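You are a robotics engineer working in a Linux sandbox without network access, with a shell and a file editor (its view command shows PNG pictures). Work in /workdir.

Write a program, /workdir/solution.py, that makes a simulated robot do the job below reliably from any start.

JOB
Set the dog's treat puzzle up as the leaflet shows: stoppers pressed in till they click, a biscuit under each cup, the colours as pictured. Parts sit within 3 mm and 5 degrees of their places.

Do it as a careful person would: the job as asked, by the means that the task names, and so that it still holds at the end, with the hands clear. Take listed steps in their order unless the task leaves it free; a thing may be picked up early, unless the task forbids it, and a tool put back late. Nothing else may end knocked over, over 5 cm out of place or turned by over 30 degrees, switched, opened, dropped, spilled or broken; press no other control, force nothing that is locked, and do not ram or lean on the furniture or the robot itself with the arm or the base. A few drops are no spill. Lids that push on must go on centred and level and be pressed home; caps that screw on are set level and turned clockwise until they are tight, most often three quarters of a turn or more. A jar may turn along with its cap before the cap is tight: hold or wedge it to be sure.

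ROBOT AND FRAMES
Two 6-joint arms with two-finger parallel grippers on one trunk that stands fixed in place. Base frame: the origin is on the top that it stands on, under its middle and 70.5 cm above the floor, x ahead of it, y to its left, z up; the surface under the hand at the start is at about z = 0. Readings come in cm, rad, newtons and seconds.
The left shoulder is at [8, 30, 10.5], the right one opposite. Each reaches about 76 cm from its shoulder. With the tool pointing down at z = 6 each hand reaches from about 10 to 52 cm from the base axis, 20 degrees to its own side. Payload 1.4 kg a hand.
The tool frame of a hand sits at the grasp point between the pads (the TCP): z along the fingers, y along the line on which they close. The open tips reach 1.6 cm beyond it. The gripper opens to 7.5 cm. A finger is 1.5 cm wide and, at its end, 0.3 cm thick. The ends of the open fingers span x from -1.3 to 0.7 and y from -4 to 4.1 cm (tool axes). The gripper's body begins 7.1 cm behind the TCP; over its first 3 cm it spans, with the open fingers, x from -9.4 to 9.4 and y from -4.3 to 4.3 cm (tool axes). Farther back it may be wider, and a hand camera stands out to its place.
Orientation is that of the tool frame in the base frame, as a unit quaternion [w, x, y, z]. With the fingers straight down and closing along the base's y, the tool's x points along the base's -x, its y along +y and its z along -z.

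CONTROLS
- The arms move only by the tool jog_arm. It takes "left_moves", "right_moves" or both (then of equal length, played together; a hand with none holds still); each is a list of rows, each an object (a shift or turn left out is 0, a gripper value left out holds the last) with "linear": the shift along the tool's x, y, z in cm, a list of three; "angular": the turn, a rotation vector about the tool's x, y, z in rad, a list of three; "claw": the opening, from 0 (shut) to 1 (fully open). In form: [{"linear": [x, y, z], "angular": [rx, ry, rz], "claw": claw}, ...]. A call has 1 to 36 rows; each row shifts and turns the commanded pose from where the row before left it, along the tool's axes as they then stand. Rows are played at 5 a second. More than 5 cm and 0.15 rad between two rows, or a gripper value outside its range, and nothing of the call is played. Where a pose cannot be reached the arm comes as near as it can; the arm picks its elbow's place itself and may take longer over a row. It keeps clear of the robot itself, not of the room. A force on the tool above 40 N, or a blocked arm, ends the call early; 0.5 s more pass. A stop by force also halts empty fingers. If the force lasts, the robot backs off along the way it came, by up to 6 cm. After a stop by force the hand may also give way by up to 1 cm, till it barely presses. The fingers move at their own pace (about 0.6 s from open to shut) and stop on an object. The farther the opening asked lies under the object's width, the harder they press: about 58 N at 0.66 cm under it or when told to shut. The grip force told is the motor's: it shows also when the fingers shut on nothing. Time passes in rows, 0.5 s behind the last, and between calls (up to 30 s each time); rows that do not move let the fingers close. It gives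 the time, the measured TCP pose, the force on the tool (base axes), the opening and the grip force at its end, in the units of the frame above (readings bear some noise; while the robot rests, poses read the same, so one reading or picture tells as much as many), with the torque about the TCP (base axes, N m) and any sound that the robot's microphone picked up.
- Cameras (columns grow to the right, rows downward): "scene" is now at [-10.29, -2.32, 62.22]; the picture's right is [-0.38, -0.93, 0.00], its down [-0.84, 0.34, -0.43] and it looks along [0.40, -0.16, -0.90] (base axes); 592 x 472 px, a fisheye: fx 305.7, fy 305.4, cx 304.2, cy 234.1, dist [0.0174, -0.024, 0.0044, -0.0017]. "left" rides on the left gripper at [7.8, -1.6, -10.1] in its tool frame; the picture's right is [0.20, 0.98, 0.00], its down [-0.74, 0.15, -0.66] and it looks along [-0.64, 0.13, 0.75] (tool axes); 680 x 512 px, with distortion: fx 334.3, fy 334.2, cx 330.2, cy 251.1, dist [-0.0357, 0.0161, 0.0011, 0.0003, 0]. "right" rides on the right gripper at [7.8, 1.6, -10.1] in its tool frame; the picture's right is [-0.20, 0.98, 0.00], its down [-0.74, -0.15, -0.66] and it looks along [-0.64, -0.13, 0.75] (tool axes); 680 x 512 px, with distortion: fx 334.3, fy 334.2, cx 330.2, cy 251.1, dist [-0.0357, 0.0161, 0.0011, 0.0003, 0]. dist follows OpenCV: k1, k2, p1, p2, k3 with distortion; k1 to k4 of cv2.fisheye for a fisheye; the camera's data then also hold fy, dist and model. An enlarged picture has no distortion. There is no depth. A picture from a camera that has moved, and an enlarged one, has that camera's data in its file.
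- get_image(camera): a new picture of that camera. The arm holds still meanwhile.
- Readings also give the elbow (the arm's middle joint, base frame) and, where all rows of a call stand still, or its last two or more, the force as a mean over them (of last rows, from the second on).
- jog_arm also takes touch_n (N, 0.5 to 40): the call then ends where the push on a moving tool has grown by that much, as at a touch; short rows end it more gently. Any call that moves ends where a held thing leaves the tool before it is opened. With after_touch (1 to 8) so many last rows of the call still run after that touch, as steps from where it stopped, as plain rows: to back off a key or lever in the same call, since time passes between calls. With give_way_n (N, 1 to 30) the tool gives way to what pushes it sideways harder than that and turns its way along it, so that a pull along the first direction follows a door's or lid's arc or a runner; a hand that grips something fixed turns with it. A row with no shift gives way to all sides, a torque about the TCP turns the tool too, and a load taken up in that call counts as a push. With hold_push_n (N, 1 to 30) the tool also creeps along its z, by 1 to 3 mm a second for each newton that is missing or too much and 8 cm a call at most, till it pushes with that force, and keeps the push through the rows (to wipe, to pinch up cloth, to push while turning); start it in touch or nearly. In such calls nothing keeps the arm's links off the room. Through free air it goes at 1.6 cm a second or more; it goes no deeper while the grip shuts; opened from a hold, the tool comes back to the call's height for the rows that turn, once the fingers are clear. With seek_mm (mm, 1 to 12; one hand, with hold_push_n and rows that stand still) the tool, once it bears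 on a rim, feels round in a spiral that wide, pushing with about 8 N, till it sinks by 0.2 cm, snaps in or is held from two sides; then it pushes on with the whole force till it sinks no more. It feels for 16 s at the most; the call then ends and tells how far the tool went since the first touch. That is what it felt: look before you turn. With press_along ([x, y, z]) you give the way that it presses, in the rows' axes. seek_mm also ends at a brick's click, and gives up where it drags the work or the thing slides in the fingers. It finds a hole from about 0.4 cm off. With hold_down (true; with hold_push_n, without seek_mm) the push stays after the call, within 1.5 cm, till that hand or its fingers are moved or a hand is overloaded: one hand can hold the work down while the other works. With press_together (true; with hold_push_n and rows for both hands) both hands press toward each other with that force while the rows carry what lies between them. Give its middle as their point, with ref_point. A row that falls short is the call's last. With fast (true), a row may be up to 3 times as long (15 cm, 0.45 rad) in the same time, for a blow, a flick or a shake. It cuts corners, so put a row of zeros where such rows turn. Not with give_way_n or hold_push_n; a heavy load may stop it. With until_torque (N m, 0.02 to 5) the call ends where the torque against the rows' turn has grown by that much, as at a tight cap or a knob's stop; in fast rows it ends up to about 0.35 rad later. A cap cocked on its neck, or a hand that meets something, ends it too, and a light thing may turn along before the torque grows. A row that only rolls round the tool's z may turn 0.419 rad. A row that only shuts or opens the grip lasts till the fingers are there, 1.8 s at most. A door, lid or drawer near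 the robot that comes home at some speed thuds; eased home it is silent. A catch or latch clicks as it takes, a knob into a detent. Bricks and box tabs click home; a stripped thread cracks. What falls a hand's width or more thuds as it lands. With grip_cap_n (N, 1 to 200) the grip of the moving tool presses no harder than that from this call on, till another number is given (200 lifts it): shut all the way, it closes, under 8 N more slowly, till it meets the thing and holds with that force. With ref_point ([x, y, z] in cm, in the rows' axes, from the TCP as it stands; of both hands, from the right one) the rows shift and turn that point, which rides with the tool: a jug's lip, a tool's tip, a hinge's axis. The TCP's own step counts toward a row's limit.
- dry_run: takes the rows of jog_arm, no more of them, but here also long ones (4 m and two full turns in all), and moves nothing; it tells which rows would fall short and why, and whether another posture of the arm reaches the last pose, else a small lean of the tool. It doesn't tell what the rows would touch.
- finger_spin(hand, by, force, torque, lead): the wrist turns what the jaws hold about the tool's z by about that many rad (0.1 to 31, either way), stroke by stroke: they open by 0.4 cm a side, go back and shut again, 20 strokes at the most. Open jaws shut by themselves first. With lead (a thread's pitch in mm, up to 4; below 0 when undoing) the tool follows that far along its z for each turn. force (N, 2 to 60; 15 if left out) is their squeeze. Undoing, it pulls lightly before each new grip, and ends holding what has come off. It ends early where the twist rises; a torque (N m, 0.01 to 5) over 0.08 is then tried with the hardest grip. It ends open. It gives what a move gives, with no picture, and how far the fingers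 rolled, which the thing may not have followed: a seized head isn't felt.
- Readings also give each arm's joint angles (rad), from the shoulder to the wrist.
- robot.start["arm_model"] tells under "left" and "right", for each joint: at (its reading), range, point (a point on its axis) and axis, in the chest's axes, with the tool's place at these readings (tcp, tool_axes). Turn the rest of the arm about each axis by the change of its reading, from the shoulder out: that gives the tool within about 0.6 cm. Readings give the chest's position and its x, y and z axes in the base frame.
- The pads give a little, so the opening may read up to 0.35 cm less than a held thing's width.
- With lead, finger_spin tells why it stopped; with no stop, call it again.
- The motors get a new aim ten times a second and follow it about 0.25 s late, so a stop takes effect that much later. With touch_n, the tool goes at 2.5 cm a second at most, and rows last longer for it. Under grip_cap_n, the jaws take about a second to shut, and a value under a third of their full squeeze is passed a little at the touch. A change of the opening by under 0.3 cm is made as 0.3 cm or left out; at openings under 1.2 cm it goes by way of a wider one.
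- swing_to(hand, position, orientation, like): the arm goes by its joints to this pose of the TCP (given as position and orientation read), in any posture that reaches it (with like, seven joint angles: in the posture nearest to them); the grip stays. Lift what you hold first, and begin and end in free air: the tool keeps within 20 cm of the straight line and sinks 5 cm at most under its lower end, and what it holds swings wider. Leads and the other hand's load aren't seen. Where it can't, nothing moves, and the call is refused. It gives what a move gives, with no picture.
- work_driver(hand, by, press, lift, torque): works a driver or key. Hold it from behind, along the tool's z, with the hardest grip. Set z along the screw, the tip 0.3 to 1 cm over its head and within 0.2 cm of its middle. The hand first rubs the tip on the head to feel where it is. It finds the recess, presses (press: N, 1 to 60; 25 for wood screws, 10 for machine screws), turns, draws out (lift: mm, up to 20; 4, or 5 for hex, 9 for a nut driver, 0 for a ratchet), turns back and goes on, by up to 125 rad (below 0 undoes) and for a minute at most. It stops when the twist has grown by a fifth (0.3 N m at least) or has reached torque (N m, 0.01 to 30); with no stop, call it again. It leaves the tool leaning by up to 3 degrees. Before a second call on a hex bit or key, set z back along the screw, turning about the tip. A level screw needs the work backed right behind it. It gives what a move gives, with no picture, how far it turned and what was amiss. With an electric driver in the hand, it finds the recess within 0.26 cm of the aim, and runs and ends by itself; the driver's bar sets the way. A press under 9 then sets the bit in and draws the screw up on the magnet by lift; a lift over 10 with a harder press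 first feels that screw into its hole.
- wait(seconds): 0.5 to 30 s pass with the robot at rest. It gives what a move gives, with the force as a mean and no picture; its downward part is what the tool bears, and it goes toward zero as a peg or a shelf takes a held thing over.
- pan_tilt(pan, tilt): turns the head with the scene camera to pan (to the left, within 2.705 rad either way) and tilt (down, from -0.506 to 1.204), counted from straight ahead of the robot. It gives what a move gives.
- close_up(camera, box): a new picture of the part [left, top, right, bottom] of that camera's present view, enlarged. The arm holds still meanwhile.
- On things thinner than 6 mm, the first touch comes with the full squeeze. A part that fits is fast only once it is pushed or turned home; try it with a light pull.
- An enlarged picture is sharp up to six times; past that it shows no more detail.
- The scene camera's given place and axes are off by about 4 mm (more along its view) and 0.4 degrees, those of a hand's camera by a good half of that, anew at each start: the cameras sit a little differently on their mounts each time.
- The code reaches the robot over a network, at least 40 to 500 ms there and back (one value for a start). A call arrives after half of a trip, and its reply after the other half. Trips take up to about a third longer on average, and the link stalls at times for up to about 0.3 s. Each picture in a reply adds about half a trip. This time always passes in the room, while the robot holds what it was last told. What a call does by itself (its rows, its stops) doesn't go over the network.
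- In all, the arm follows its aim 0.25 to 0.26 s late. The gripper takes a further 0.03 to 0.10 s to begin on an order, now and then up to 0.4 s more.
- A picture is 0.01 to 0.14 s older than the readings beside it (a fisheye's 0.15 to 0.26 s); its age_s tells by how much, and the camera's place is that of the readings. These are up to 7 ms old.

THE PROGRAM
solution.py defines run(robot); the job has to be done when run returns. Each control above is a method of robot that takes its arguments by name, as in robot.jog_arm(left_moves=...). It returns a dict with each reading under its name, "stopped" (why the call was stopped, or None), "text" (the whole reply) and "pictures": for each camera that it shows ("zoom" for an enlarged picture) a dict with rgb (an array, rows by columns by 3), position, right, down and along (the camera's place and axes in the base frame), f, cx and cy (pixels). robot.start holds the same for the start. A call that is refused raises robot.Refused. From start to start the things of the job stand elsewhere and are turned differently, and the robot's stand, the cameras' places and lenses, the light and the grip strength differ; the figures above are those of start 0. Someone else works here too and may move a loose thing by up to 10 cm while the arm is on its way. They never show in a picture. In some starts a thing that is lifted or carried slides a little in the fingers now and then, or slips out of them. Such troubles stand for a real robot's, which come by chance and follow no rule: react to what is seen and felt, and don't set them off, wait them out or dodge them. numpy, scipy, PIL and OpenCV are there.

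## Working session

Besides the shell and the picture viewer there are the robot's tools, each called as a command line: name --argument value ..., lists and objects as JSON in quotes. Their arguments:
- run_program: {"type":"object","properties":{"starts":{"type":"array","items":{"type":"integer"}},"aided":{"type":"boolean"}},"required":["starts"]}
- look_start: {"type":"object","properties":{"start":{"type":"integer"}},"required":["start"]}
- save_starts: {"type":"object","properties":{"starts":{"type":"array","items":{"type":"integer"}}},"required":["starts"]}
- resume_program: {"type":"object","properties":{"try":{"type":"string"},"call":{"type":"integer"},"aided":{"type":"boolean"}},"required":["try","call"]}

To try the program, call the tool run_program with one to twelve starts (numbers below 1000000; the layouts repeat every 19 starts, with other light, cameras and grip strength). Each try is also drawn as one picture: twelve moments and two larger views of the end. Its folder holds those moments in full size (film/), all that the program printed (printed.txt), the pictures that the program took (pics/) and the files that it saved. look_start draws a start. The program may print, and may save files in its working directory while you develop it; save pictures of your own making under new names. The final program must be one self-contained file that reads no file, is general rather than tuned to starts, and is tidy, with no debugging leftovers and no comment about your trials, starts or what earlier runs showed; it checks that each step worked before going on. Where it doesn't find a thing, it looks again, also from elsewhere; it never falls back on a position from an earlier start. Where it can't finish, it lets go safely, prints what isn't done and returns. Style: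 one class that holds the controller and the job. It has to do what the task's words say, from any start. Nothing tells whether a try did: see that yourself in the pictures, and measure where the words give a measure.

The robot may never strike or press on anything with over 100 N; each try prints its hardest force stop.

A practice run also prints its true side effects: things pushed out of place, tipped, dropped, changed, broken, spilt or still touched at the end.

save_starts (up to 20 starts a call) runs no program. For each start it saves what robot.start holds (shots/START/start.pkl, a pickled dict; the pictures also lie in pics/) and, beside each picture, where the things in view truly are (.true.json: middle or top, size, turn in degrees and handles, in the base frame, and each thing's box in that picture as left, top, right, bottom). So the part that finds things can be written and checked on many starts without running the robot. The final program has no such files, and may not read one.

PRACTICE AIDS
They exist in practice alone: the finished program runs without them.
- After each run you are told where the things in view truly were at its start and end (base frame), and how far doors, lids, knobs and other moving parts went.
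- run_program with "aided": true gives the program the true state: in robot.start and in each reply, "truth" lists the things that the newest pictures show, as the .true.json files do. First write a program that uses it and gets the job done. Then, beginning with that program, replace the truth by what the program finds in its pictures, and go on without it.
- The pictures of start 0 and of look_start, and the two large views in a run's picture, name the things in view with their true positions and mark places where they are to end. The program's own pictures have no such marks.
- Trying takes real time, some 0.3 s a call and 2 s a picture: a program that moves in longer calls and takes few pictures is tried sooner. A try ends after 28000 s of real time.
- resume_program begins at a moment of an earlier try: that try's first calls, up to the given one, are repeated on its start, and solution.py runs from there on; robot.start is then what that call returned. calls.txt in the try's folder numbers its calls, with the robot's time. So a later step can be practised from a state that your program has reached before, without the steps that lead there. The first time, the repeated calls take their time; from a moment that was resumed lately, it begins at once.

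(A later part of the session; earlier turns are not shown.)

```bash
cd /workdir; cat src/b_parts.py src/c_arm.py
```

```text
# ---------------------------------------------------------------- the puzzle's parts
# The board's x axis points from its wells to its mortises. A part's origin is the middle of its underside,
# but a bottle's lies between its pins.

WOOD, WHITE = (205, 165, 105), (225, 224, 220)
BOARD_TOP, TRAY_FLOOR = 2.4, 0.4
COLUMNS = (8.3, 0.0, -8.3)
MORTISES = [shift(5, y, 0.9) for y in COLUMNS]
CRADLES = [shift(5, y, 13.15) for y in (4.15, -4.15)]
WELLS = [shift(-5, y, 1.9) for y in COLUMNS]
HOLLOWS = [shift(-5, y, 1.52) for y in COLUMNS]
MOUTH = shift(z=1.19)
PAD = np.array([-0.3, 0, 0.9])


def upright_solids():
    solids = [[(1.5, -2, 2, -0.8, 0.8), (11.85, -2, 2, -0.8, 0.8)],
              [(0, -1.37, 1.37, -0.67, 0.67), (0.13, -1.5, 1.5, -0.8, 0.8), (1.5, -1.5, 1.5, -0.8, 0.8)]]
    prong = (11.85, 0.47, 2), (13.4, 0.47, 2), (13.8, 0.685, 2), (14.2, 0.9, 1.6)
    solids += [[(z, side * inner, side * outer, -0.8, 0.8) for z, inner, outer in prong] for side in (-1, 1)]
    return [stack(*layers, step=0.11, most=24) for layers in solids]


def pin_solids(side):
    collar, pin = lathe((0.8, 1.9), (0.8, 3.08), (0.66, 3.22)), lathe((0.4, 3.22), (0.4, 3.86), (0.26, 4))
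    return [moved(turn(X * side * 90 * DEG), solid) for solid in (collar, pin)]


def board_rims():
    corners = np.array([(1.55, 0.85), (-1.55, 0.85), (-1.55, -0.85), (1.55, -0.85)])
    for y in COLUMNS:
        yield rim((-5, y, BOARD_TOP), 2.72)
        for a, b in zip(corners, np.roll(corners, 1, axis=0)):
            inward = np.r_[-0.2 * unit(a + b), -1]
            yield line_samples(np.r_[a + (5, y), BOARD_TOP], np.r_[b + (5, y), BOARD_TOP], Z, inward, 0.15)


def board_with(items):
    """The board with these parts in their seats, as one shape."""
    slab = stack((0, -9.2, 9.2, -12.5, 12.5), (BOARD_TOP, -9.2, 9.2, -12.5, 12.5), step=0.4)
    solids = [slab] + [moved(item.seat, solid) for item in items for solid in item.kind.solids]
    colours = [(235, 195, 130)] + [colour for item in items for colour in item.kind.colours]
    return shape(solids, colours, board_rims(), name="board", grain=0.5)


def tray_rim(*rails):
    """What stands up from a tray's floor: its walls, and the rails of a rack."""
    sides = [stack((0, *side), (1.2, *side), step=0.6) for side in ((10.3, 11, -14, 14), (-10, 10, 14.3, 15))]
    return shape([moved(turn(Z * yaw * DEG), side) for side in sides for yaw in (0, 180)]
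                 + [stack((TRAY_FLOOR, *rail), (2, *rail), step=0.4) for rail in rails])


def grasps(*kinds):
    """Ways to hold a standing part, from (turn about it, height of the pads, its width there, dislike)."""
    return [SimpleNamespace(T=tool_pose(Z * height, yaw, lean) @ shift(*-PAD), width=width, direct=True,
                            cost=dislike + ((lean - 22) / 12) ** 2)
            for yaw, height, width, dislike in kinds for lean in (-6, 1, 8, 15, 22, 29, 36, 43)]


def part(name, solids, colours, rims=(), **facts):
    """A loose part, which looks the same after a turn by `period`.

    `force` is the grip on it (None if it is brittle) and `push` the most that it is pushed home with.
    It is carried to `hover` above its seat and can first touch the seat from `entry` above.
    Once dropped it may lie in one of its `falls`, given as (tilt, turn about itself). It is then taken
    at one of its `waists`, and comes to stand if it is let go at a tilt of no more than `steady`.
    """
    return shape(solids, colours, rims, name=name, grain=0.3, **facts)


def cup(name, colour):
    solids = [lathe((2.5, 0), (2.61, 0.11), (2.61, 0.8), (2.0, 3.4), (1.2, 3.9)),
              lathe((1.2, 3.9), (1.2, 5.5), (1.0, 5.7))]
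    return part(name, solids, [colour] * 2, period=15, grasps=grasps((0, 5.0, 2.4, 0)), printed=0.65 * np.array(colour),
                force=18, push=4, entry=0.5, hover=3.5, falls=[(103, 0)], waists=[4.7, 5.1], steady=35)


BOARD = board_with([])
TRAY = shape([stack((0, -10.3, 10.3, -14.3, 14.3), (1.2, -11, 11, -15, 15), step=0.5)], [(100, 125, 95)],
             name="tray", grain=0.5)
RIM, RIM_WITH_RACK = tray_rim(), tray_rim((2.85, 3.55, -9.9, 9.9), (6.85, 7.55, -9.9, 9.9))
LEAFLET = shape([stack((0, 0, 19, -21, 21), (26.4, 14.5, 14.6, -21, 21), step=0.8)], [(185, 183, 175)],
                name="leaflet", grain=0.8)
PAGE = np.array([unit((14.5, 0, 26.4)), Y, (0, 0, 0)])
PICTURED_WELLS = np.array([(2.2, y, 4.05) for y in (-12.2, -15.3, -18.3)])
UPRIGHT = part("upright", upright_solids(), [WOOD] * 4, period=180, grasps=grasps((0, 9.5, 1.6, 0), (90, 10.5, 4.0, 6)),
               force=55, push=8, entry=1.5, hover=3.5, falls=[(90, 90), (90, 0)], waists=[9.5, 7.5], steady=0)
BOTTLE = part("bottle", [lathe((1.92, -6.66), (2.1, -6.48), (2.1, 1.84)), *pin_solids(1), *pin_solids(-1)],
              [(205, 122, 52)] + [WHITE] * 4, [rim(Z * 1.84, 1.74)], period=180,
              grasps=grasps((90, -1.8, 4.2, 0), (70, -1.8, 4.2, 0.5), (110, -1.8, 4.2, 0.5), (0, 1.8, 4.2, 12)),
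              force=25, push=4, entry=2.75, hover=5.0, falls=[(90, 25), (90, -25)], waists=[-2.4, -3.6, -4.6], steady=15)
STOPPER = part("stopper", [lathe((2.16, 0.65), (2.16, 1.76), (1.96, 1.96)), lathe((1.58, 0), (1.7, 0.18), (1.7, 0.65))],
               [WHITE] * 2, [rim(Z * 1.96, 0.7)], period=15, grasps=grasps((0, 1.6, 4.3, 0)),
               force=50, push=32, entry=0.65, hover=2.8, falls=[(90, 0), (180, 0)], waists=[1.2], steady=65)
BISCUIT = part("biscuit", [lathe((1.2, 0), (1.45, 0.25), (1.45, 1.55), (1.2, 1.8))], [(135, 88, 58)], period=15,
               grasps=grasps((0, 1.45, 2.9, 0)), force=None, push=0, entry=0.4, hover=2.8,
               falls=[(90, 0)], waists=[0.9], steady=45)
CUPS = [cup("red cup", (180, 60, 50)), cup("yellow cup", (215, 185, 70)), cup("blue cup", (60, 100, 165))]
KIT = [UPRIGHT] * 3 + [BOTTLE] * 2 + [STOPPER] * 2 + [BISCUIT] * 3 + CUPS
KINDS = {kind.name: kind for kind in KIT}


def resting(kind, rotation):
    """The pose in which a part that is turned so rests on the plane z = 0, with its middle over the origin."""
    x, y, _ = carry(rotation, kind.middle)
    return shift(-x, -y, -lowest(kind, rotation)) @ rotation


def attitudes_of(kind, fallen):
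    """The ways in which a part may stand or, after a fall, also lie."""
    turns = [turn(Z * yaw * DEG) for yaw in (range(-90, 90, 10) if kind.period == 180 else [0])]
    for over, roll in kind.falls if fallen else ():
        yaws = np.arange(0, 360, min(15, 36 / kind.radius)) if over < 180 else [0]
        turns += [turn(Z * yaw * DEG) @ turn(Y * over * DEG) @ turn(Z * roll * DEG) for yaw in yaws]
    return [resting(kind, rotation) for rotation in turns]


def fit_loose(view, kind, T, others, fallen, reach, rounds=0):
    """Fits a loose part; in each further round also from turns in which it would look much the same."""
    spin = 8 if kind.period == 180 else 0.1
    spread = (0.7, 0.7, 0.7, 8, 8, spin) if fallen else (1, 1, 0.25, 0.6, 0.6, spin)
    turns = [Z * degrees for degrees in (-35, -15, 15, 35) if kind.period == 180]
    turns += [axis * degrees for axis in (X, Y) for degrees in (-20, 20, 180) if fallen]
    best = fit(view, kind, T, spread, reach, others, tries=5 if reach > 0.75 else 3)
    for _ in range(rounds):
        starts = [best.T @ turn_about(kind.middle, vector * DEG) for vector in turns]
        fits = [fit(view, kind, start, spread, 0.75, others, tries=2) for start in starts]
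        fits = [result for result in fits if result.score > best.score + 0.02 and lowest(kind, result.T) > -0.8]
        if not fits:
            break
        best = best_of(fits)
    return best


def pads_on(grip):
    """In a held part's frame: the point between the pads, with y across them and z along the part."""
    tool = inverse(grip)
    across = unit(tool[:3, 1] * [1, 1, 0])
    return from_axes([np.cross(across, Z), across, Z], carry(tool, PAD))


def slack(item):
    """How far a held part can slide before it leaves the fingers."""
    return max(0.1, item.kind.points[:, 2].max() - pads_on(item.grip)[2, 3])


def fit_held(view, kind, tool, grips, others, loose=False):
    """Fits a held part, which can only shift and turn as the pads let it, from each of the grips."""
    spread = (0.6, 0.12, 0.6, 2, 10) if loose else (0.6, 0.08, 0.6, 1, 8)
    return fit(view, kind, tool @ grips[0], (*spread, 8 if kind is BOTTLE else 0.7), 0.6, others,
               starts=[tool @ grip for grip in grips], pivot=pads_on(grips[0]), tries=4)


def table_places(x_range, y_range, z, step):
    return np.stack(np.meshgrid(np.arange(*x_range, step), np.arange(*y_range, step), [z]), -1).reshape(-1, 3)


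# ---------------------------------------------------------------- the arms
# Joint angles `q` are the true ones: the readings plus the `offsets` that calibration finds.
# It also finds `base`, the shift from the arm's own frame to the one that the head's camera sees.

OPENING = 2.0  # how much wider than a part the fingers come down on it
STIFFNESS = np.array([7800, 7800, 7800, 1000, 1000, 900])  # N cm per rad


def cheapest(options):
    return sorted(options, key=lambda option: option.cost)


@lru_cache(64)
def gripper(gap, side):
    """A hand in its tool frame: fingers, their carriage, body and wrist; given its side, also its camera."""
    solids = []
    for finger in (-1, 1):
        tip, knee, root = [(z, x, 0.58, finger * gap / 2, finger * (gap / 2 + thickness))
                           for z, x, thickness in ((1.51, -0.62, 0.28), (-0.85, -2.47, 0.65), (-5.5, -6.87, 2.6))]
        solids += [stack(tip, knee, step=0.1), stack(knee, root)]
    half = max(4.5, gap / 2 + 3)
    blocks = [(-5.5, -9, -9.6, 0.65, -half, half), (-9, -15, -7.3, -1.5, -2.9, 2.9), (-15, -22, -9, 1, -4, 4)]
    if side:
        blocks.append((-9.3, -12.7, 6.9, 10.3, -1.7 * side - 1.5, -1.7 * side + 1.5))
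    solids += [stack((z0, *outline), (z1, *outline), step=0.5) for z0, z1, *outline in blocks]
    return shape(solids, blur=0.25)


def headroom(hand, tool, floor):
    """How far the fingers have to be raised to clear a floor, and the height of the hand's body over it."""
    heights = [(solid.corners @ tool[2, :3]).min() + tool[2, 3] - floor for solid in hand.solids]
    lift = max(0, 0.25 - min(heights[:4]))
    return lift, min(heights[4:]) + lift


def holds_on(kind, T, side):
    """Ways to take a part however it lies: with the pads nearly level, at any lean that the table allows."""
    if kind is UPRIGHT or abs(T[2, 2]) > 0.95:
        yaws = range(0, 360, 90 if kind is UPRIGHT else 30)
    else:
        yaws = np.degrees(np.arctan2(T[2, 1], T[2, 0])) + np.array([0, 180, 15, 195, -15, 165])
    for yaw in yaws:
        width = 4.0 if kind is UPRIGHT and yaw % 180 else kind.grasps[0].width
        hand = gripper(width + OPENING, side)
        for height, lean in product(kind.waists, range(-180, 180, 5)):
            tool = T @ tool_pose(Z * height, yaw, lean) @ shift(*-PAD)
            if abs(tool[2, 1]) < 0.4 and tool[2, 2] < -0.6:
                lift, spare = headroom(hand, tool, lowest(kind, T))
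                if lift < 0.6 and spare > 0.9:
                    yield SimpleNamespace(T=inverse(T) @ shift(z=lift) @ tool, width=width, direct=False,
                                          cost=2 / spare + 2 * lift + 8 * abs(tool[2, 1]))


def releases(kind, grasp, side):
    """For each way to rest over the origin, the best pose in which to let go of a held part; the best first.

    The part is turned about the line between the pads, best so far that it comes to stand.
    """
    hand, across, found = gripper(grasp.width + 1, side), pads_on(inverse(grasp.T))[:3, 1], []
    for over in {0, *(sign * over for over, _ in kind.falls for sign in (1, -1) if sign * over > -180)}:
        most, options = kind.steady if over == 0 else 15 * (kind is STOPPER), []
        for off in range(-most, most + 1, 5):
            T = resting(kind, turn(across * (over + off) * DEG))
            lift, spare = headroom(hand, T @ grasp.T, 0)
            lift += max(0, 0.9 - spare)
            if (T @ grasp.T)[2, 2] < -0.4 and lift < (3 if kind is STOPPER else 0.45):
                cost = abs(over) / 6 + 3 * (off / (most + 1)) ** 2 + 2 / max(spare, 0.9) + 4 * lift
                options.append(SimpleNamespace(cost=cost, T=shift(z=lift) @ T, stands=over == 0,
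                                               rest=resting(kind, turn(across * over * DEG))))
        found += cheapest(options)[:1]
    return cheapest(found)


def make_arm(start, name):
    model = start["arm_model"][name]
    chest = from_axes(start["chest axes"], start["chest position"])
    moving = np.linalg.norm(model["axis"], axis=1) > 0.5
    axes = unit(np.array(model["axis"])[moving]) @ chest[:3, :3].T
    points = carry(chest, np.array(model["point"])[moving])
    at = np.array(model["at"])[moving]
    arm = SimpleNamespace(name=name, side=1 if name == "left" else -1, moving=moving, axes=axes, points=points, at=at,
                          limits=np.array(model["range"])[moving].T, offsets=np.zeros(6), base=np.zeros(3), q=at,
                          home=chest @ from_axes(model["tool_axes"], model["tcp"]), held=None, parked=False)
    arm.read_mount = arm.mount = inverse(read_tool(start, name)) @ make_view(start["pictures"][name]).T
    return arm


def read_tool(reply, name):
    rotation = Rotation.from_quat(np.roll(reply[name + "_orientation"], -1))
    return pose(rotation.as_matrix(), reply[name + "_position"])


def forward(arm, q):
    """The tool's pose at these joint angles, and its Jacobian."""
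    T, axes, points = np.eye(4), np.zeros((6, 3)), np.zeros((6, 3))
    for i, change in enumerate(q - arm.at):
        axes[i], points[i] = T[:3, :3] @ arm.axes[i], carry(T, arm.points[i])
        rotation = cv2.Rodrigues(arm.axes[i] * change)[0]
        T = T @ pose(rotation, arm.points[i] - rotation @ arm.points[i])
    T = T @ arm.home
    return T, np.hstack([np.cross(axes, T[:3, 3] - points), axes]).T


def joints_at(arm, read, joints):
    """The true joint angles for a read tool pose, which is more exact than the read `joints`."""
    for _ in range(2):
        now, jacobian = forward(arm, joints)
        joints = joints + np.linalg.lstsq(jacobian, difference(now, read), rcond=1e-4)[0]
    return joints + arm.offsets


def tool_at(arm, q=None):
    return shift(*arm.base) @ forward(arm, arm.q if q is None else q)[0]


def fit_errors(arm, sightings):
    """The joints' offsets and the base's shift that explain pairs of joint readings and true tool poses."""
    def misfit(errors):
        tools = [shift(*errors[6:]) @ forward(arm, joints + errors[:6] * DEG)[0] for joints, _ in sightings]
        gaps = [difference(tool, true) / np.repeat([0.12, 0.3 * DEG], 3) for tool, (_, true) in zip(tools, sightings)]
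        return np.r_[np.ravel(gaps), errors / (1.5, 1.5, 2, 3, 3, 3, 2, 2, 2)]

    errors = least_squares(misfit, np.zeros(9)).x
    return errors[:6] * DEG, errors[6:]


def yielding(arm, q, point):
    """How far the soft joints have to be aimed past q for each newton that a point is to push straight down."""
    tool, jacobian = forward(arm, q)
    lever = point - arm.base - tool[:3, 3]
    return jacobian.T @ np.r_[-Z, np.cross(lever, -Z)] / STIFFNESS


def bearing(arm, point):
    """The direction from the arm's base to a point, in degrees."""
    return np.degrees(np.arctan2(point[1] - arm.points[0, 1], point[0] - arm.points[0, 0]))


def solve(arm, T, q=None, margin=0.03):
    """Joint angles for a tool pose; at a joint's limit the orientation gives way, not the position."""
    if q is None:
        swing = (bearing(arm, T[:3, 3]) - bearing(arm, arm.home[:3, 3])) * DEG * arm.axes[0, 2]
        q = np.r_[arm.at[0] + swing, arm.at[1:]]
    low, high = arm.limits + arm.offsets + [[margin], [-margin]]
    weights = np.array([1, 1, 1, 5, 5, 5])
    for _ in range(30):
        now, jacobian = forward(arm, q)
        error, jacobian = difference(shift(*arm.base) @ now, T) * weights, jacobian * weights[:, None]
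        for _ in range(2):
            step = np.linalg.solve(jacobian.T @ jacobian + 0.05 * np.eye(6), jacobian.T @ error)
            jacobian = jacobian * ~((q <= low) & (step < 0) | (q >= high) & (step > 0))
        q = np.clip(q + step / max(1, np.abs(step).max() / 0.5), low, high)
        if np.abs(step).max() < 2e-5:
            break
    return q


def reaches(arm, T, q):
    tool = tool_at(arm, q)
    return distance(tool, T) < 0.1 and angle(tool, T) < 0.5


def steps_between(A, B, length, degrees):
    count = int(np.ceil(max(distance(A, B) / length, angle(A, B) / degrees, 1e-6)))
    return [between(A, B, (i + 1) / count) for i in range(count)]


def glide(arm, q, T, pace=2.0, margin=0.03):
    """The joint path that takes the tool from q straight to T."""
    path = [q]
    for waypoint in steps_between(tool_at(arm, q), T, pace, 4.5):
        path.append(solve(arm, waypoint, path[-1], margin))
    return path


def sweep(start, end):
    """The joint path that eases from one set of angles to another."""
    count = 2 + int(np.abs(end - start).max() / 0.06)
    return [start + (end - start) * share for share in 0.5 - 0.5 * np.cos(np.linspace(0, np.pi, count))]


def rows_along(arm, path):
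    """Rows for jog_arm that follow a joint path."""
    poses = [tool_at(arm, path[0] - arm.offsets)]
    for q in path[1:]:
        poses += steps_between(poses[-1], tool_at(arm, q - arm.offsets), 4.5, 8)
    steps = [inverse(a) @ b for a, b in zip(poses, poses[1:])]
    return [{"linear": step[:3, 3].tolist(), "angular": rotvec(step).tolist()} for step in steps]


def post(x, y, radius, height):
    return shape([lathe((radius, 0), (radius, height))]), shift(x, y)


ROBOT = [post(6, 30, 5.5, 25), post(6, -30, 5.5, 25), post(3, 0, 4.5, 50)]
PROBE = shape([lathe((0.5, 0), (5, 5), (5, 12))])  # the room that a hand needs over a part
BOUNDS = [(shape([stack((0, *outline), (25, *outline), step=2)]), np.eye(4))  # beyond them stand things of no concern
          for outline in ((49, 60, -70, 60), (18, 60, -70, -59), (42, 60, -60, -48))]
```

```bash
cd /workdir; sed -n 1,380p src/d_job.py
```

```text
# ---------------------------------------------------------------- the job

SEEN, FOUND = 0.62, 0.66  # the clarity asked of a thing where it is expected, and elsewhere
FELT = 2.5  # N of grip
PATIENCE = 9  # tries for one step


class TreatPuzzle:
    """Moves the arms, keeps track of the parts and builds the puzzle.

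    A step that goes wrong raises RuntimeError; `build` then clears the hands, looks again and repeats it.
    """

    def __init__(self, robot):
        self.robot = robot
        self.arms = [make_arm(robot.start, name) for name in ("left", "right")]
        self.head_mount = np.eye(4)
        self.board = self.leaflet = None
        self.trays, self.loose, self.placed, self.doubts, self.steps = [], [], [], [], []
        self.drop = None
        self.sure = self.clicked = False
        self.tries, self.chance = 0, np.random.default_rng(0)
        self.note(robot.start)

    # ------------------------------------------------------------ what stands where

    def things(self, *without):
        """Everything known that stands, as (shape, pose)."""
        items = [self.board, self.leaflet, *self.loose, *self.placed]
        items = [item for item in items if item and all(item is not other for other in without)]
        return [(item.kind, self.pose_of(item)) for item in items] + self.trays

    def pose_of(self, item):
        return self.board.T @ item.seat if hasattr(item, "seat") else item.T

    def forget(self, item):
        self.loose = [other for other in self.loose if other is not item]
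        self.placed = [other for other in self.placed if other is not item]

    def missing(self):
        """How many parts of each name are not known to be anywhere."""
        known = self.loose + self.placed + [arm.held for arm in self.arms if arm.held]
        return Counter(kind.name for kind in KIT) - Counter(item.kind.name for item in known)

    def room(self, arm, tool, hand):
        """The free distance round a hand and what it holds, even if that slides, and their lowest height."""
        bodies = [(hand, tool)]
        for depth in {0, max(0, slack(arm.held) - 1)} if arm.held else ():
            bodies.append((arm.held.kind, shift(z=-depth) @ tool @ arm.held.grip))
        obstacles = self.things() + ROBOT + ([] if arm.held else BOUNDS)
        return clearance(bodies, obstacles), min(lowest(body, T) for body, T in bodies)

    # ------------------------------------------------------------ moving

    def note(self, reply):
        """Takes over the readings and checks that the hands still have what they held."""
        self.clicked |= "snap" in reply.get("heard", "")
        for arm in self.arms:
            joints = np.array(reply[arm.name + "_joint angles"])[arm.moving]
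            arm.q = joints_at(arm, read_tool(reply, arm.name), joints)
            arm.gap, arm.squeeze = reply[arm.name + "_finger_gap"], reply[arm.name + "_gripper_force"]
        for arm in self.arms:
            if arm.held and not self.clicked and (arm.gap < arm.held.width - 0.8 or arm.squeeze < 1.2):
                name, arm.held, self.drop = arm.held.kind.name, None, (arm, *tool_at(arm)[:2, 3])
                raise RuntimeError(f"the {name} has slipped out of the fingers")

    def jog(self, arm, rows, **options):
        """Plays rows and returns the last reply; it ends early where the robot stops."""
        arm.parked = False
        for first in range(0, len(rows), 36):
            reply = self.robot.jog_arm(**{arm.name + "_moves": rows[first:first + 36]}, **options)
            self.note(reply)
            if reply["stopped"] or "out of reach" in reply["text"]:
                break
        return reply

    def move(self, arm, target, tolerance=0.3, pace=1.5, **options):
        """Moves the tool straight to a pose and tells whether nothing stopped it."""
        for _ in range(3):
            path = glide(arm, arm.q, target, pace)
            if self.jog(arm, rows_along(arm, path), **options)["stopped"]:
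                return False
            if distance(tool_at(arm), tool_at(arm, path[-1])) < tolerance:
                break
        return True

    def route(self, arm, goal, hand):
        """The joint paths up, across and down to a goal. Parts are carried as low as is safe."""
        floor = 2.5 if arm.held and self.sure and not self.missing() else 17
        best = -np.inf, None
        for height in range(6, 36, 3):
            up, down = (glide(arm, q, shift(z=max(0, height - tool_at(arm, q)[2, 3])) @ tool_at(arm, q), margin=0.11)
                        for q in (arm.q, goal))
            across = sweep(up[-1], down[-1])
            rooms = np.array([self.room(arm, tool_at(arm, q), hand) for q in across[::2] + across[-1:]])
            spare = min(rooms[:, 0].min() - 1.8, rooms[:, 1].min() - floor)
            if spare > best[0] + 0.1:
                best = spare, (up, across, down[::-1])
            if spare >= 0:
                break
        return best[1]

    def travel(self, arm, target, gap=None, descend=True):
        """Lifts the hand, takes it across and brings it down to a pose."""
        goal = solve(arm, target)
        for _ in range(3):
            up, across, down = self.route(arm, goal, gripper(max(arm.gap, gap or 0), arm.side))
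            path = up + across + (down if descend else [])
            rows = rows_along(arm, path)
            if gap is not None:
                rows[len(rows) // 2]["claw"] = min(gap / 7.5, 1.0)
            reply = self.jog(arm, rows)
            if not reply["stopped"] and distance(tool_at(arm), tool_at(arm, path[-1])) < 3:
                return
            if "out of reach" not in reply["text"]:
                break
        raise RuntimeError(f"the {arm.name} arm was stopped on its way")

    def set_gap(self, arm, gap, **options):
        self.jog(arm, [{"claw": min(gap / 7.5, 1.0)}, {}, {}], **options)

    def rise(self, arm):
        """Lifts a hand straight up from among the things."""
        tool = tool_at(arm)
        if tool[2, 3] < 21:
            self.move(arm, shift(z=22 - tool[2, 3]) @ tool, tolerance=2)

    def use(self, arm):
        """Parks the other arms out of this one's way; with None, all arms out of the head's view."""
        for other in self.arms:
            if other is not arm and not other.parked:
                yaw = 105 * other.side
                self.travel(other, tool_pose(carry(level(other.points[0] * [1, 1, 0], yaw), (42, 0, 27)), yaw, 34))
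                other.parked = True

    # ------------------------------------------------------------ seeing

    def look(self, arm):
        view = make_view(self.robot.get_image(camera=arm.name)["pictures"][arm.name])
        arm.q = joints_at(arm, view.T @ inverse(arm.read_mount), arm.q - arm.offsets)
        view.T = tool_at(arm) @ arm.mount
        view.hiders = [(gripper(arm.gap + (0.7 if arm.held else 0), None), tool_at(arm))]
        return view

    def overview(self, point, width):
        """An enlarged picture from the head of the stretch of table round a point."""
        self.use(None)
        camera = make_view(self.robot.start["pictures"]["scene"])
        sight = np.asarray(point) - camera.T[:3, 3]
        down = np.arctan2(-sight[2], np.hypot(sight[0], sight[1]))
        self.note(self.robot.pan_tilt(pan=float(np.arctan2(sight[1], sight[0])), tilt=float(min(down, 1.2))))
        half = camera.f[0] * np.arctan(width / 2 / np.linalg.norm(sight))
        box = np.r_[np.maximum(camera.centre - half, 0), np.minimum(camera.centre + half, camera.size)]
        view = make_view(self.robot.close_up(camera="scene", box=box.astype(int).tolist())["pictures"]["zoom"])
        view.T = view.T @ self.head_mount
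        return view

    def look_at(self, arm, x, y):
        """Takes a picture of a place on the table with a hand's camera, from a safe height."""
        self.use(arm)
        point = np.array([x, y, 0.0])
        for height in 21, 24, 27:
            target = tool_pose(point + Z * height, bearing(arm, point), 15)
            if self.room(arm, tool_at(arm, solve(arm, target)), gripper(7.5, arm.side))[0] > 2.5:
                break
        self.travel(arm, shift(*-4 * unit(point - arm.points[0]) * [1, 1, 0]) @ target, 7.5)
        return self.look(arm)

    @staticmethod
    def shows(view, kind, T, others, doubt=0.3):
        """Whether a picture leaves little doubt that a thing of this kind is at a pose."""
        return clarity(view, kind, T, others, doubt) > FOUND and colour_match(view, kind, T, others) > 0.35

    def find_board(self):
        """Finds the board, which lies flat on the table and so also shows how the head's camera is off."""
        attitudes = [level((0, 0, 0), yaw) for yaw in range(-45, 46, 3)]
        for point in (28, -8, 0), (28, 12, 0), (28, -28, 0):
            view = self.overview(point, 50)
            for guess in search(view, BOARD, attitudes, table_places((10, 50), (-40, 30), 0, 0.65), 5):
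                others = [(item.kind, guess @ item.seat) for item in self.placed]
                result = fit(view, BOARD, guess, (2, 2, 1, 0.4, 0.4, 5), 1.25, others, tries=3)
                if self.shows(view, BOARD, result.T, others, doubt=0.1):
                    self.board = SimpleNamespace(kind=BOARD, T=level((*result.T[:2, 3], 0), heading(result.T)))
                    self.head_mount = self.head_mount @ inverse(view.T) @ self.board.T @ inverse(result.T) @ view.T
                    return
        raise RuntimeError("the board is nowhere to be seen")

    def read_leaflet(self):
        """The cups in the order of the wells, as the leaflet's view from above has them."""
        attitudes = [level((0, 0, 0), yaw) for yaw in range(-30, 31, 3)]
        disc, slips = (table_places((-size, size), (-size, size), 0, 0.25) @ PAGE for size in (0.6, 2.0))
        pictured = slips[:, None, None] + PICTURED_WELLS[:, None] + disc
        for point in (50, 15, 10), (50, -10, 10), (45, 30, 10), (50, 5, 5):
            view = self.overview(point, 62)
            guesses = search(view, LEAFLET, attitudes, table_places((25, 60), (-45, 45), 0, 1.0), 5)
            fits = [fit(view, LEAFLET, T, (2, 2, 0.3, 0.3, 0.3, 5), 2.0, tries=3) for T in guesses]
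            for result in sorted(fits, key=lambda result: -result.score):
                if self.shows(view, LEAFLET, result.T, []):
                    self.leaflet = SimpleNamespace(kind=LEAFLET, T=result.T)
                    colours = np.median(sample(view.smooth, project(view, carry(result.T, pictured))), axis=2)
                    matches = [(resemblance(colours, [cup.printed for cup in order]).min(1).max(), order)
                               for order in permutations(CUPS)]
                    (match, order), (second, _) = sorted(matches, key=lambda match: -match[0])[:2]
                    if match > max(0.2, 1.5 * second):
                        return order
        raise RuntimeError("the leaflet cannot be read")

    def find_trays(self, views):
        """Finds the trays; the one in which the uprights stand has a rack on their side."""
        self.trays, others, found = [], self.things(), []
        attitudes = [level((0, 0, 0), yaw) for yaw in range(-30, 31, 4)]
        for view in views:
            for guess in search(view, TRAY, attitudes, table_places((12, 45), (-60, 45), 0, 0.8), 3):
                T = fit(view, TRAY, guess, (1, 1, 0.2, 0.3, 0.3, 3), 1.0, others, tries=3).T
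                found.append((clarity(view, TRAY, T, others, doubt=0.3), level((*T[:2, 3], 0), heading(T))))
        for clear, T in sorted(found, key=lambda entry: -entry[0]):
            if clear > FOUND and all(distance(T, other) > 20 for _, other in self.trays):
                uprights = [(inverse(T) @ item.T)[:2, 3] for item in self.loose if item.kind is UPRIGHT]
                sides = [np.sign(x) for x, y in uprights if abs(x) < 11 and abs(y) < 15]
                self.trays.append((RIM_WITH_RACK if sides else RIM, T @ turn(Z * np.pi * (sum(sides) < 0))))

    def has_room(self, kind, T):
        """Whether a part could be at a pose without taking another one's place."""
        middle, things = shift(*kind.middle), self.things()
        gaps = [distance(T @ middle, place @ middle) for other, place in things if other is kind]
        return min(gaps, default=99) > max(2.4, kind.radius / 2) and clearance([(kind, T)], things, 0) > -0.95

    def spot(self, view, kind, fallen, area):
        """The poses at which a picture shows loose parts of a kind that are not yet known."""
        others, count = self.things(), self.missing()[kind.name]
        places = table_places(*area, TRAY_FLOOR / 2, 1.3 * kind.grain)
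        places[depth_in(BOARD.solids[0], carry(inverse(self.board.T), places + Z)) > 0, 2] = BOARD_TOP
        variants = 3 if fallen or kind.period == 180 else 1
        guesses = search(view, kind, attitudes_of(kind, fallen), places, (count + 5) * variants, variants)
        guesses += [self.board.T @ seat @ shift(z=height) for other, seat in self.undone()[:1] if fallen and other is kind
                    for height in (0, kind.entry)]
        poses = [fit_loose(view, kind, T, others, fallen, 0.75).T for T in guesses
                 if clearance([(kind, T)], self.things(self.board), 0) > -1]
        ranked = sorted(((clarity(view, kind, T, others, doubt=0.3), T) for T in poses), key=lambda entry: -entry[0])
        poses = [fit_loose(view, kind, T, others, fallen, 0.5, rounds=3).T for clear, T in ranked[:count + 2] if clear > 0.5]
        return [T for T in poses if self.shows(view, kind, T, others)]

    def collect(self, views, fallen, area=((6, 52), (-66, 50))):
        """Adds the missing parts that the pictures show; those that a closer look has belied count less."""
        for name in list(self.missing()):
            kind, found = KINDS[name], []
            for view in views:
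                for T in self.spot(view, kind, fallen, area):
                    doubts = sum(distance(T, item.T) < 1.5 and angle(T, item.T) < 12 for item in self.doubts)
                    found.append((clarity(view, kind, T, self.things(), doubt=0.3) - 0.08 * doubts, T))
            for clear, T in sorted(found, key=lambda entry: -entry[0]):
                if clear > FOUND and self.missing()[name] and self.has_room(kind, T):
                    self.loose.append(SimpleNamespace(kind=kind, T=T, fallen=fallen))

    def track(self, view, item, reach, rounds=0):
        """Measures a loose part again and tells whether it is still there."""
        others = self.things(item)
        result = fit_loose(view, item.kind, item.T, others, item.fallen, reach, rounds)
        if result.sight < 0.4 or clarity(view, item.kind, result.T, others) < SEEN:
            return False
        item.T = result.T
        return True

    def survey(self, fallen):
        """Checks the loose parts with the head, and looks for those that are missing."""
        views = [self.overview(point, 48) for point in ((29, 23, 2), (29, -42, 4), (26, -9, 2))]
        self.loose = [item for item in self.loose if any(self.track(view, item, 0.75) for view in views)]
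        if self.drop and self.missing():
            self.collect([self.look_at(*self.drop)], fallen)
        self.collect(views, fallen)
        if len(self.trays) < 2:
            self.find_trays(views)

    def hunt(self, fallen):
        """Looks with the hands' cameras, from one place after another, for the parts that are still missing."""
        left, right = self.arms
        places = [(right, 28, -42), (right, 22, -54), (right, 36, -12), (left, 28, 26), (left, 22, 2), (left, 26, 40),
                  (right, 44, -36), (right, 18, -16), (left, 38, 6)]
        for arm, x, y in places:
            if self.missing():
                self.collect([self.look_at(arm, x, y)], fallen)

    def sight_board(self, arm, view, first):
        """Where a hand's picture has the board; at first the arm's errors may put it far from its place."""
        T = self.board.T
        if first:
            attitudes = [turn((np.array(step) - 1) * 4 * DEG) @ pose(T[:3, :3]) for step in np.ndindex(3, 3, 3)]
            places = T[:3, 3] + np.vstack([table_places((-4, 4), (-4, 4), z, 0.65) for z in (-1.5, 0, 1.5)])
            starts = search(view, BOARD, attitudes, places, 5)
            result = fit(view, BOARD, T, (2, 2, 2, 4, 4, 4), 1.2, starts=starts, tries=3)
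        else:
            wrist = inverse(T) @ tool_at(arm) @ shift(z=-12)
            result = fit(view, BOARD, T, (1, 1, 1, 4, 4, 4), 1.2, pivot=wrist, tries=6)
        if clarity(view, BOARD, result.T) > FOUND:
            return result.T
        if first:
            raise RuntimeError("the board is not where it was")
        return self.sight_board(arm, view, True)

    def calibrate(self, arm):
        """Finds the camera's place from the fingers, and the arm's errors from three views of the board."""
        self.use(arm)
        sightings = []
        for aside, roll, lean, height in (-4, 0, 16, 12), (10, 30, 35, 18), (6, 40, 5, 9):
            point = carry(self.board.T, (0, aside * arm.side, BOARD_TOP))
            target = tool_pose(point, bearing(arm, point) + roll * arm.side, lean) @ shift(z=-height)
            if sightings:
                self.jog(arm, rows_along(arm, sweep(arm.q, solve(arm, target))))
            else:
                self.travel(arm, target)
            view, tool = self.look(arm), tool_at(arm)
            if not sightings:
                bare = SimpleNamespace(**{**vars(view), "hiders": []})
                fingers = fit(bare, gripper(arm.gap, None), tool, (0.2, 0.2, 0.2, 0.1, 0.1, 0.1), 0.7, pivot=np.eye(4))
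                arm.mount = inverse(fingers.T) @ view.T
                view.T = tool @ arm.mount
            joints = arm.q - arm.offsets
            sightings.append((joints, self.board.T @ inverse(self.sight_board(arm, view, not sightings)) @ tool))
            arm.offsets, arm.base = fit_errors(arm, sightings)
            arm.q = joints + arm.offsets

    def measure_held(self, arm, view):
        """Measures how a part sits in the fingers, and looks along it whether it has slid."""
        item, kind, tool, others = arm.held, arm.held.kind, tool_at(arm), self.things()
        result = fit_held(view, kind, tool, [item.taken, item.grip], others)
        rolls = (0, -7, 7) if kind is BOTTLE else (0,)
        slid = best_of(fit_held(view, kind, tool, [item.grip @ level(-Z * depth, roll) for roll in rolls], others, True)
                       for depth in np.arange(0.5, slack(item) + 0.5, 0.6))
        if slid.score > result.score + 0.05 and clarity(view, kind, slid.T) > SEEN:
            grips = [inverse(tool) @ slid.T @ shift(x, 0, z) for x in (0, -0.4, 0.4) for z in (0, -0.3, 0.3)]
            result = fit_held(view, kind, tool, grips, others, True)
            item.taken = inverse(tool) @ result.T
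        if clarity(view, kind, result.T, others) < SEEN:
            raise RuntimeError(f"the {kind.name} is not seen in the fingers")
        item.grip = inverse(tool) @ result.T
        return result.T

    def measure_seat(self, view, kind, seat, hiders, reach=0.6):
        """Where a seat is now, from the board and the parts that it holds."""
        uprights = [item for item in self.placed if item.kind is UPRIGHT]
        others, model = self.things(self.board, *uprights) + hiders, board_with(uprights)
        board = fit(view, model, self.board.T, (0.5, 0.5, 0.3, 0.3, 0.3, 1.5), reach, others, tries=5)
        if clarity(view, model, board.T, others) < SEEN:
            raise RuntimeError("the board is not where it was")
        if kind is not STOPPER:
            self.board.T = board.T
            return board.T @ seat
        bottle = min((item for item in self.placed if item.kind is BOTTLE), key=lambda item: distance(item.seat, seat))
        others, spread = self.things(bottle) + hiders, (0.2, 0.3, 0.2, 0.7, 4, 1)
        result = fit(view, BOTTLE, board.T @ bottle.seat, spread, 0.6, others, pivot=np.eye(4), tries=3)
        if clarity(view, BOTTLE, result.T, others) > SEEN:
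            bottle.hangs = inverse(board.T) @ result.T
        return board.T @ bottle.hangs @ inverse(bottle.seat) @ seat

    def misplaced(self, view, item):
        """Whether a picture clearly shows that a part is not in its seat."""
        kind = item.kind
        goal = self.measure_seat(view, kind, item.seat, [] if kind is UPRIGHT else [(kind, self.pose_of(item))])
        others, spin = self.things(item), kind.period == 180
        snug = fit(view, kind, goal, (0.1, 0.1, 0.1, 1.5, 1.5, 0.1 + spin), 0.3, others, tries=3)
        free = fit(view, kind, goal, (0.6, 0.6, 0.6, 6, 6, 0.1 + 6 * spin), 0.9, others, tries=5)
        off = distance(goal @ shift(*kind.middle), free.T @ shift(*kind.middle)) > 0.35 or angle(goal, free.T) > 5
        absent = clarity(view, kind, snug.T, [other for other in others if other[0] is not BOARD]) < 0.45
        return snug.sight > 0.3 and (absent or off and free.score > snug.score + 0.15)

    def inspect(self):
        """Checks from the head that the parts are still in their seats, and takes back the steps of the others."""
        self.find_board()
        view = self.overview(carry(self.board.T, (0, 0, 6)), 36)
        for item in self.placed[::-1]:
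            if self.misplaced(view, item):
                print(f"Setback: a {item.kind.name} is no longer in its place")
                self.forget(item)

    # ------------------------------------------------------------ planning

    def whim(self):
        """A random cost, so that a step that has gone wrong is not tried in the same way each time."""
```

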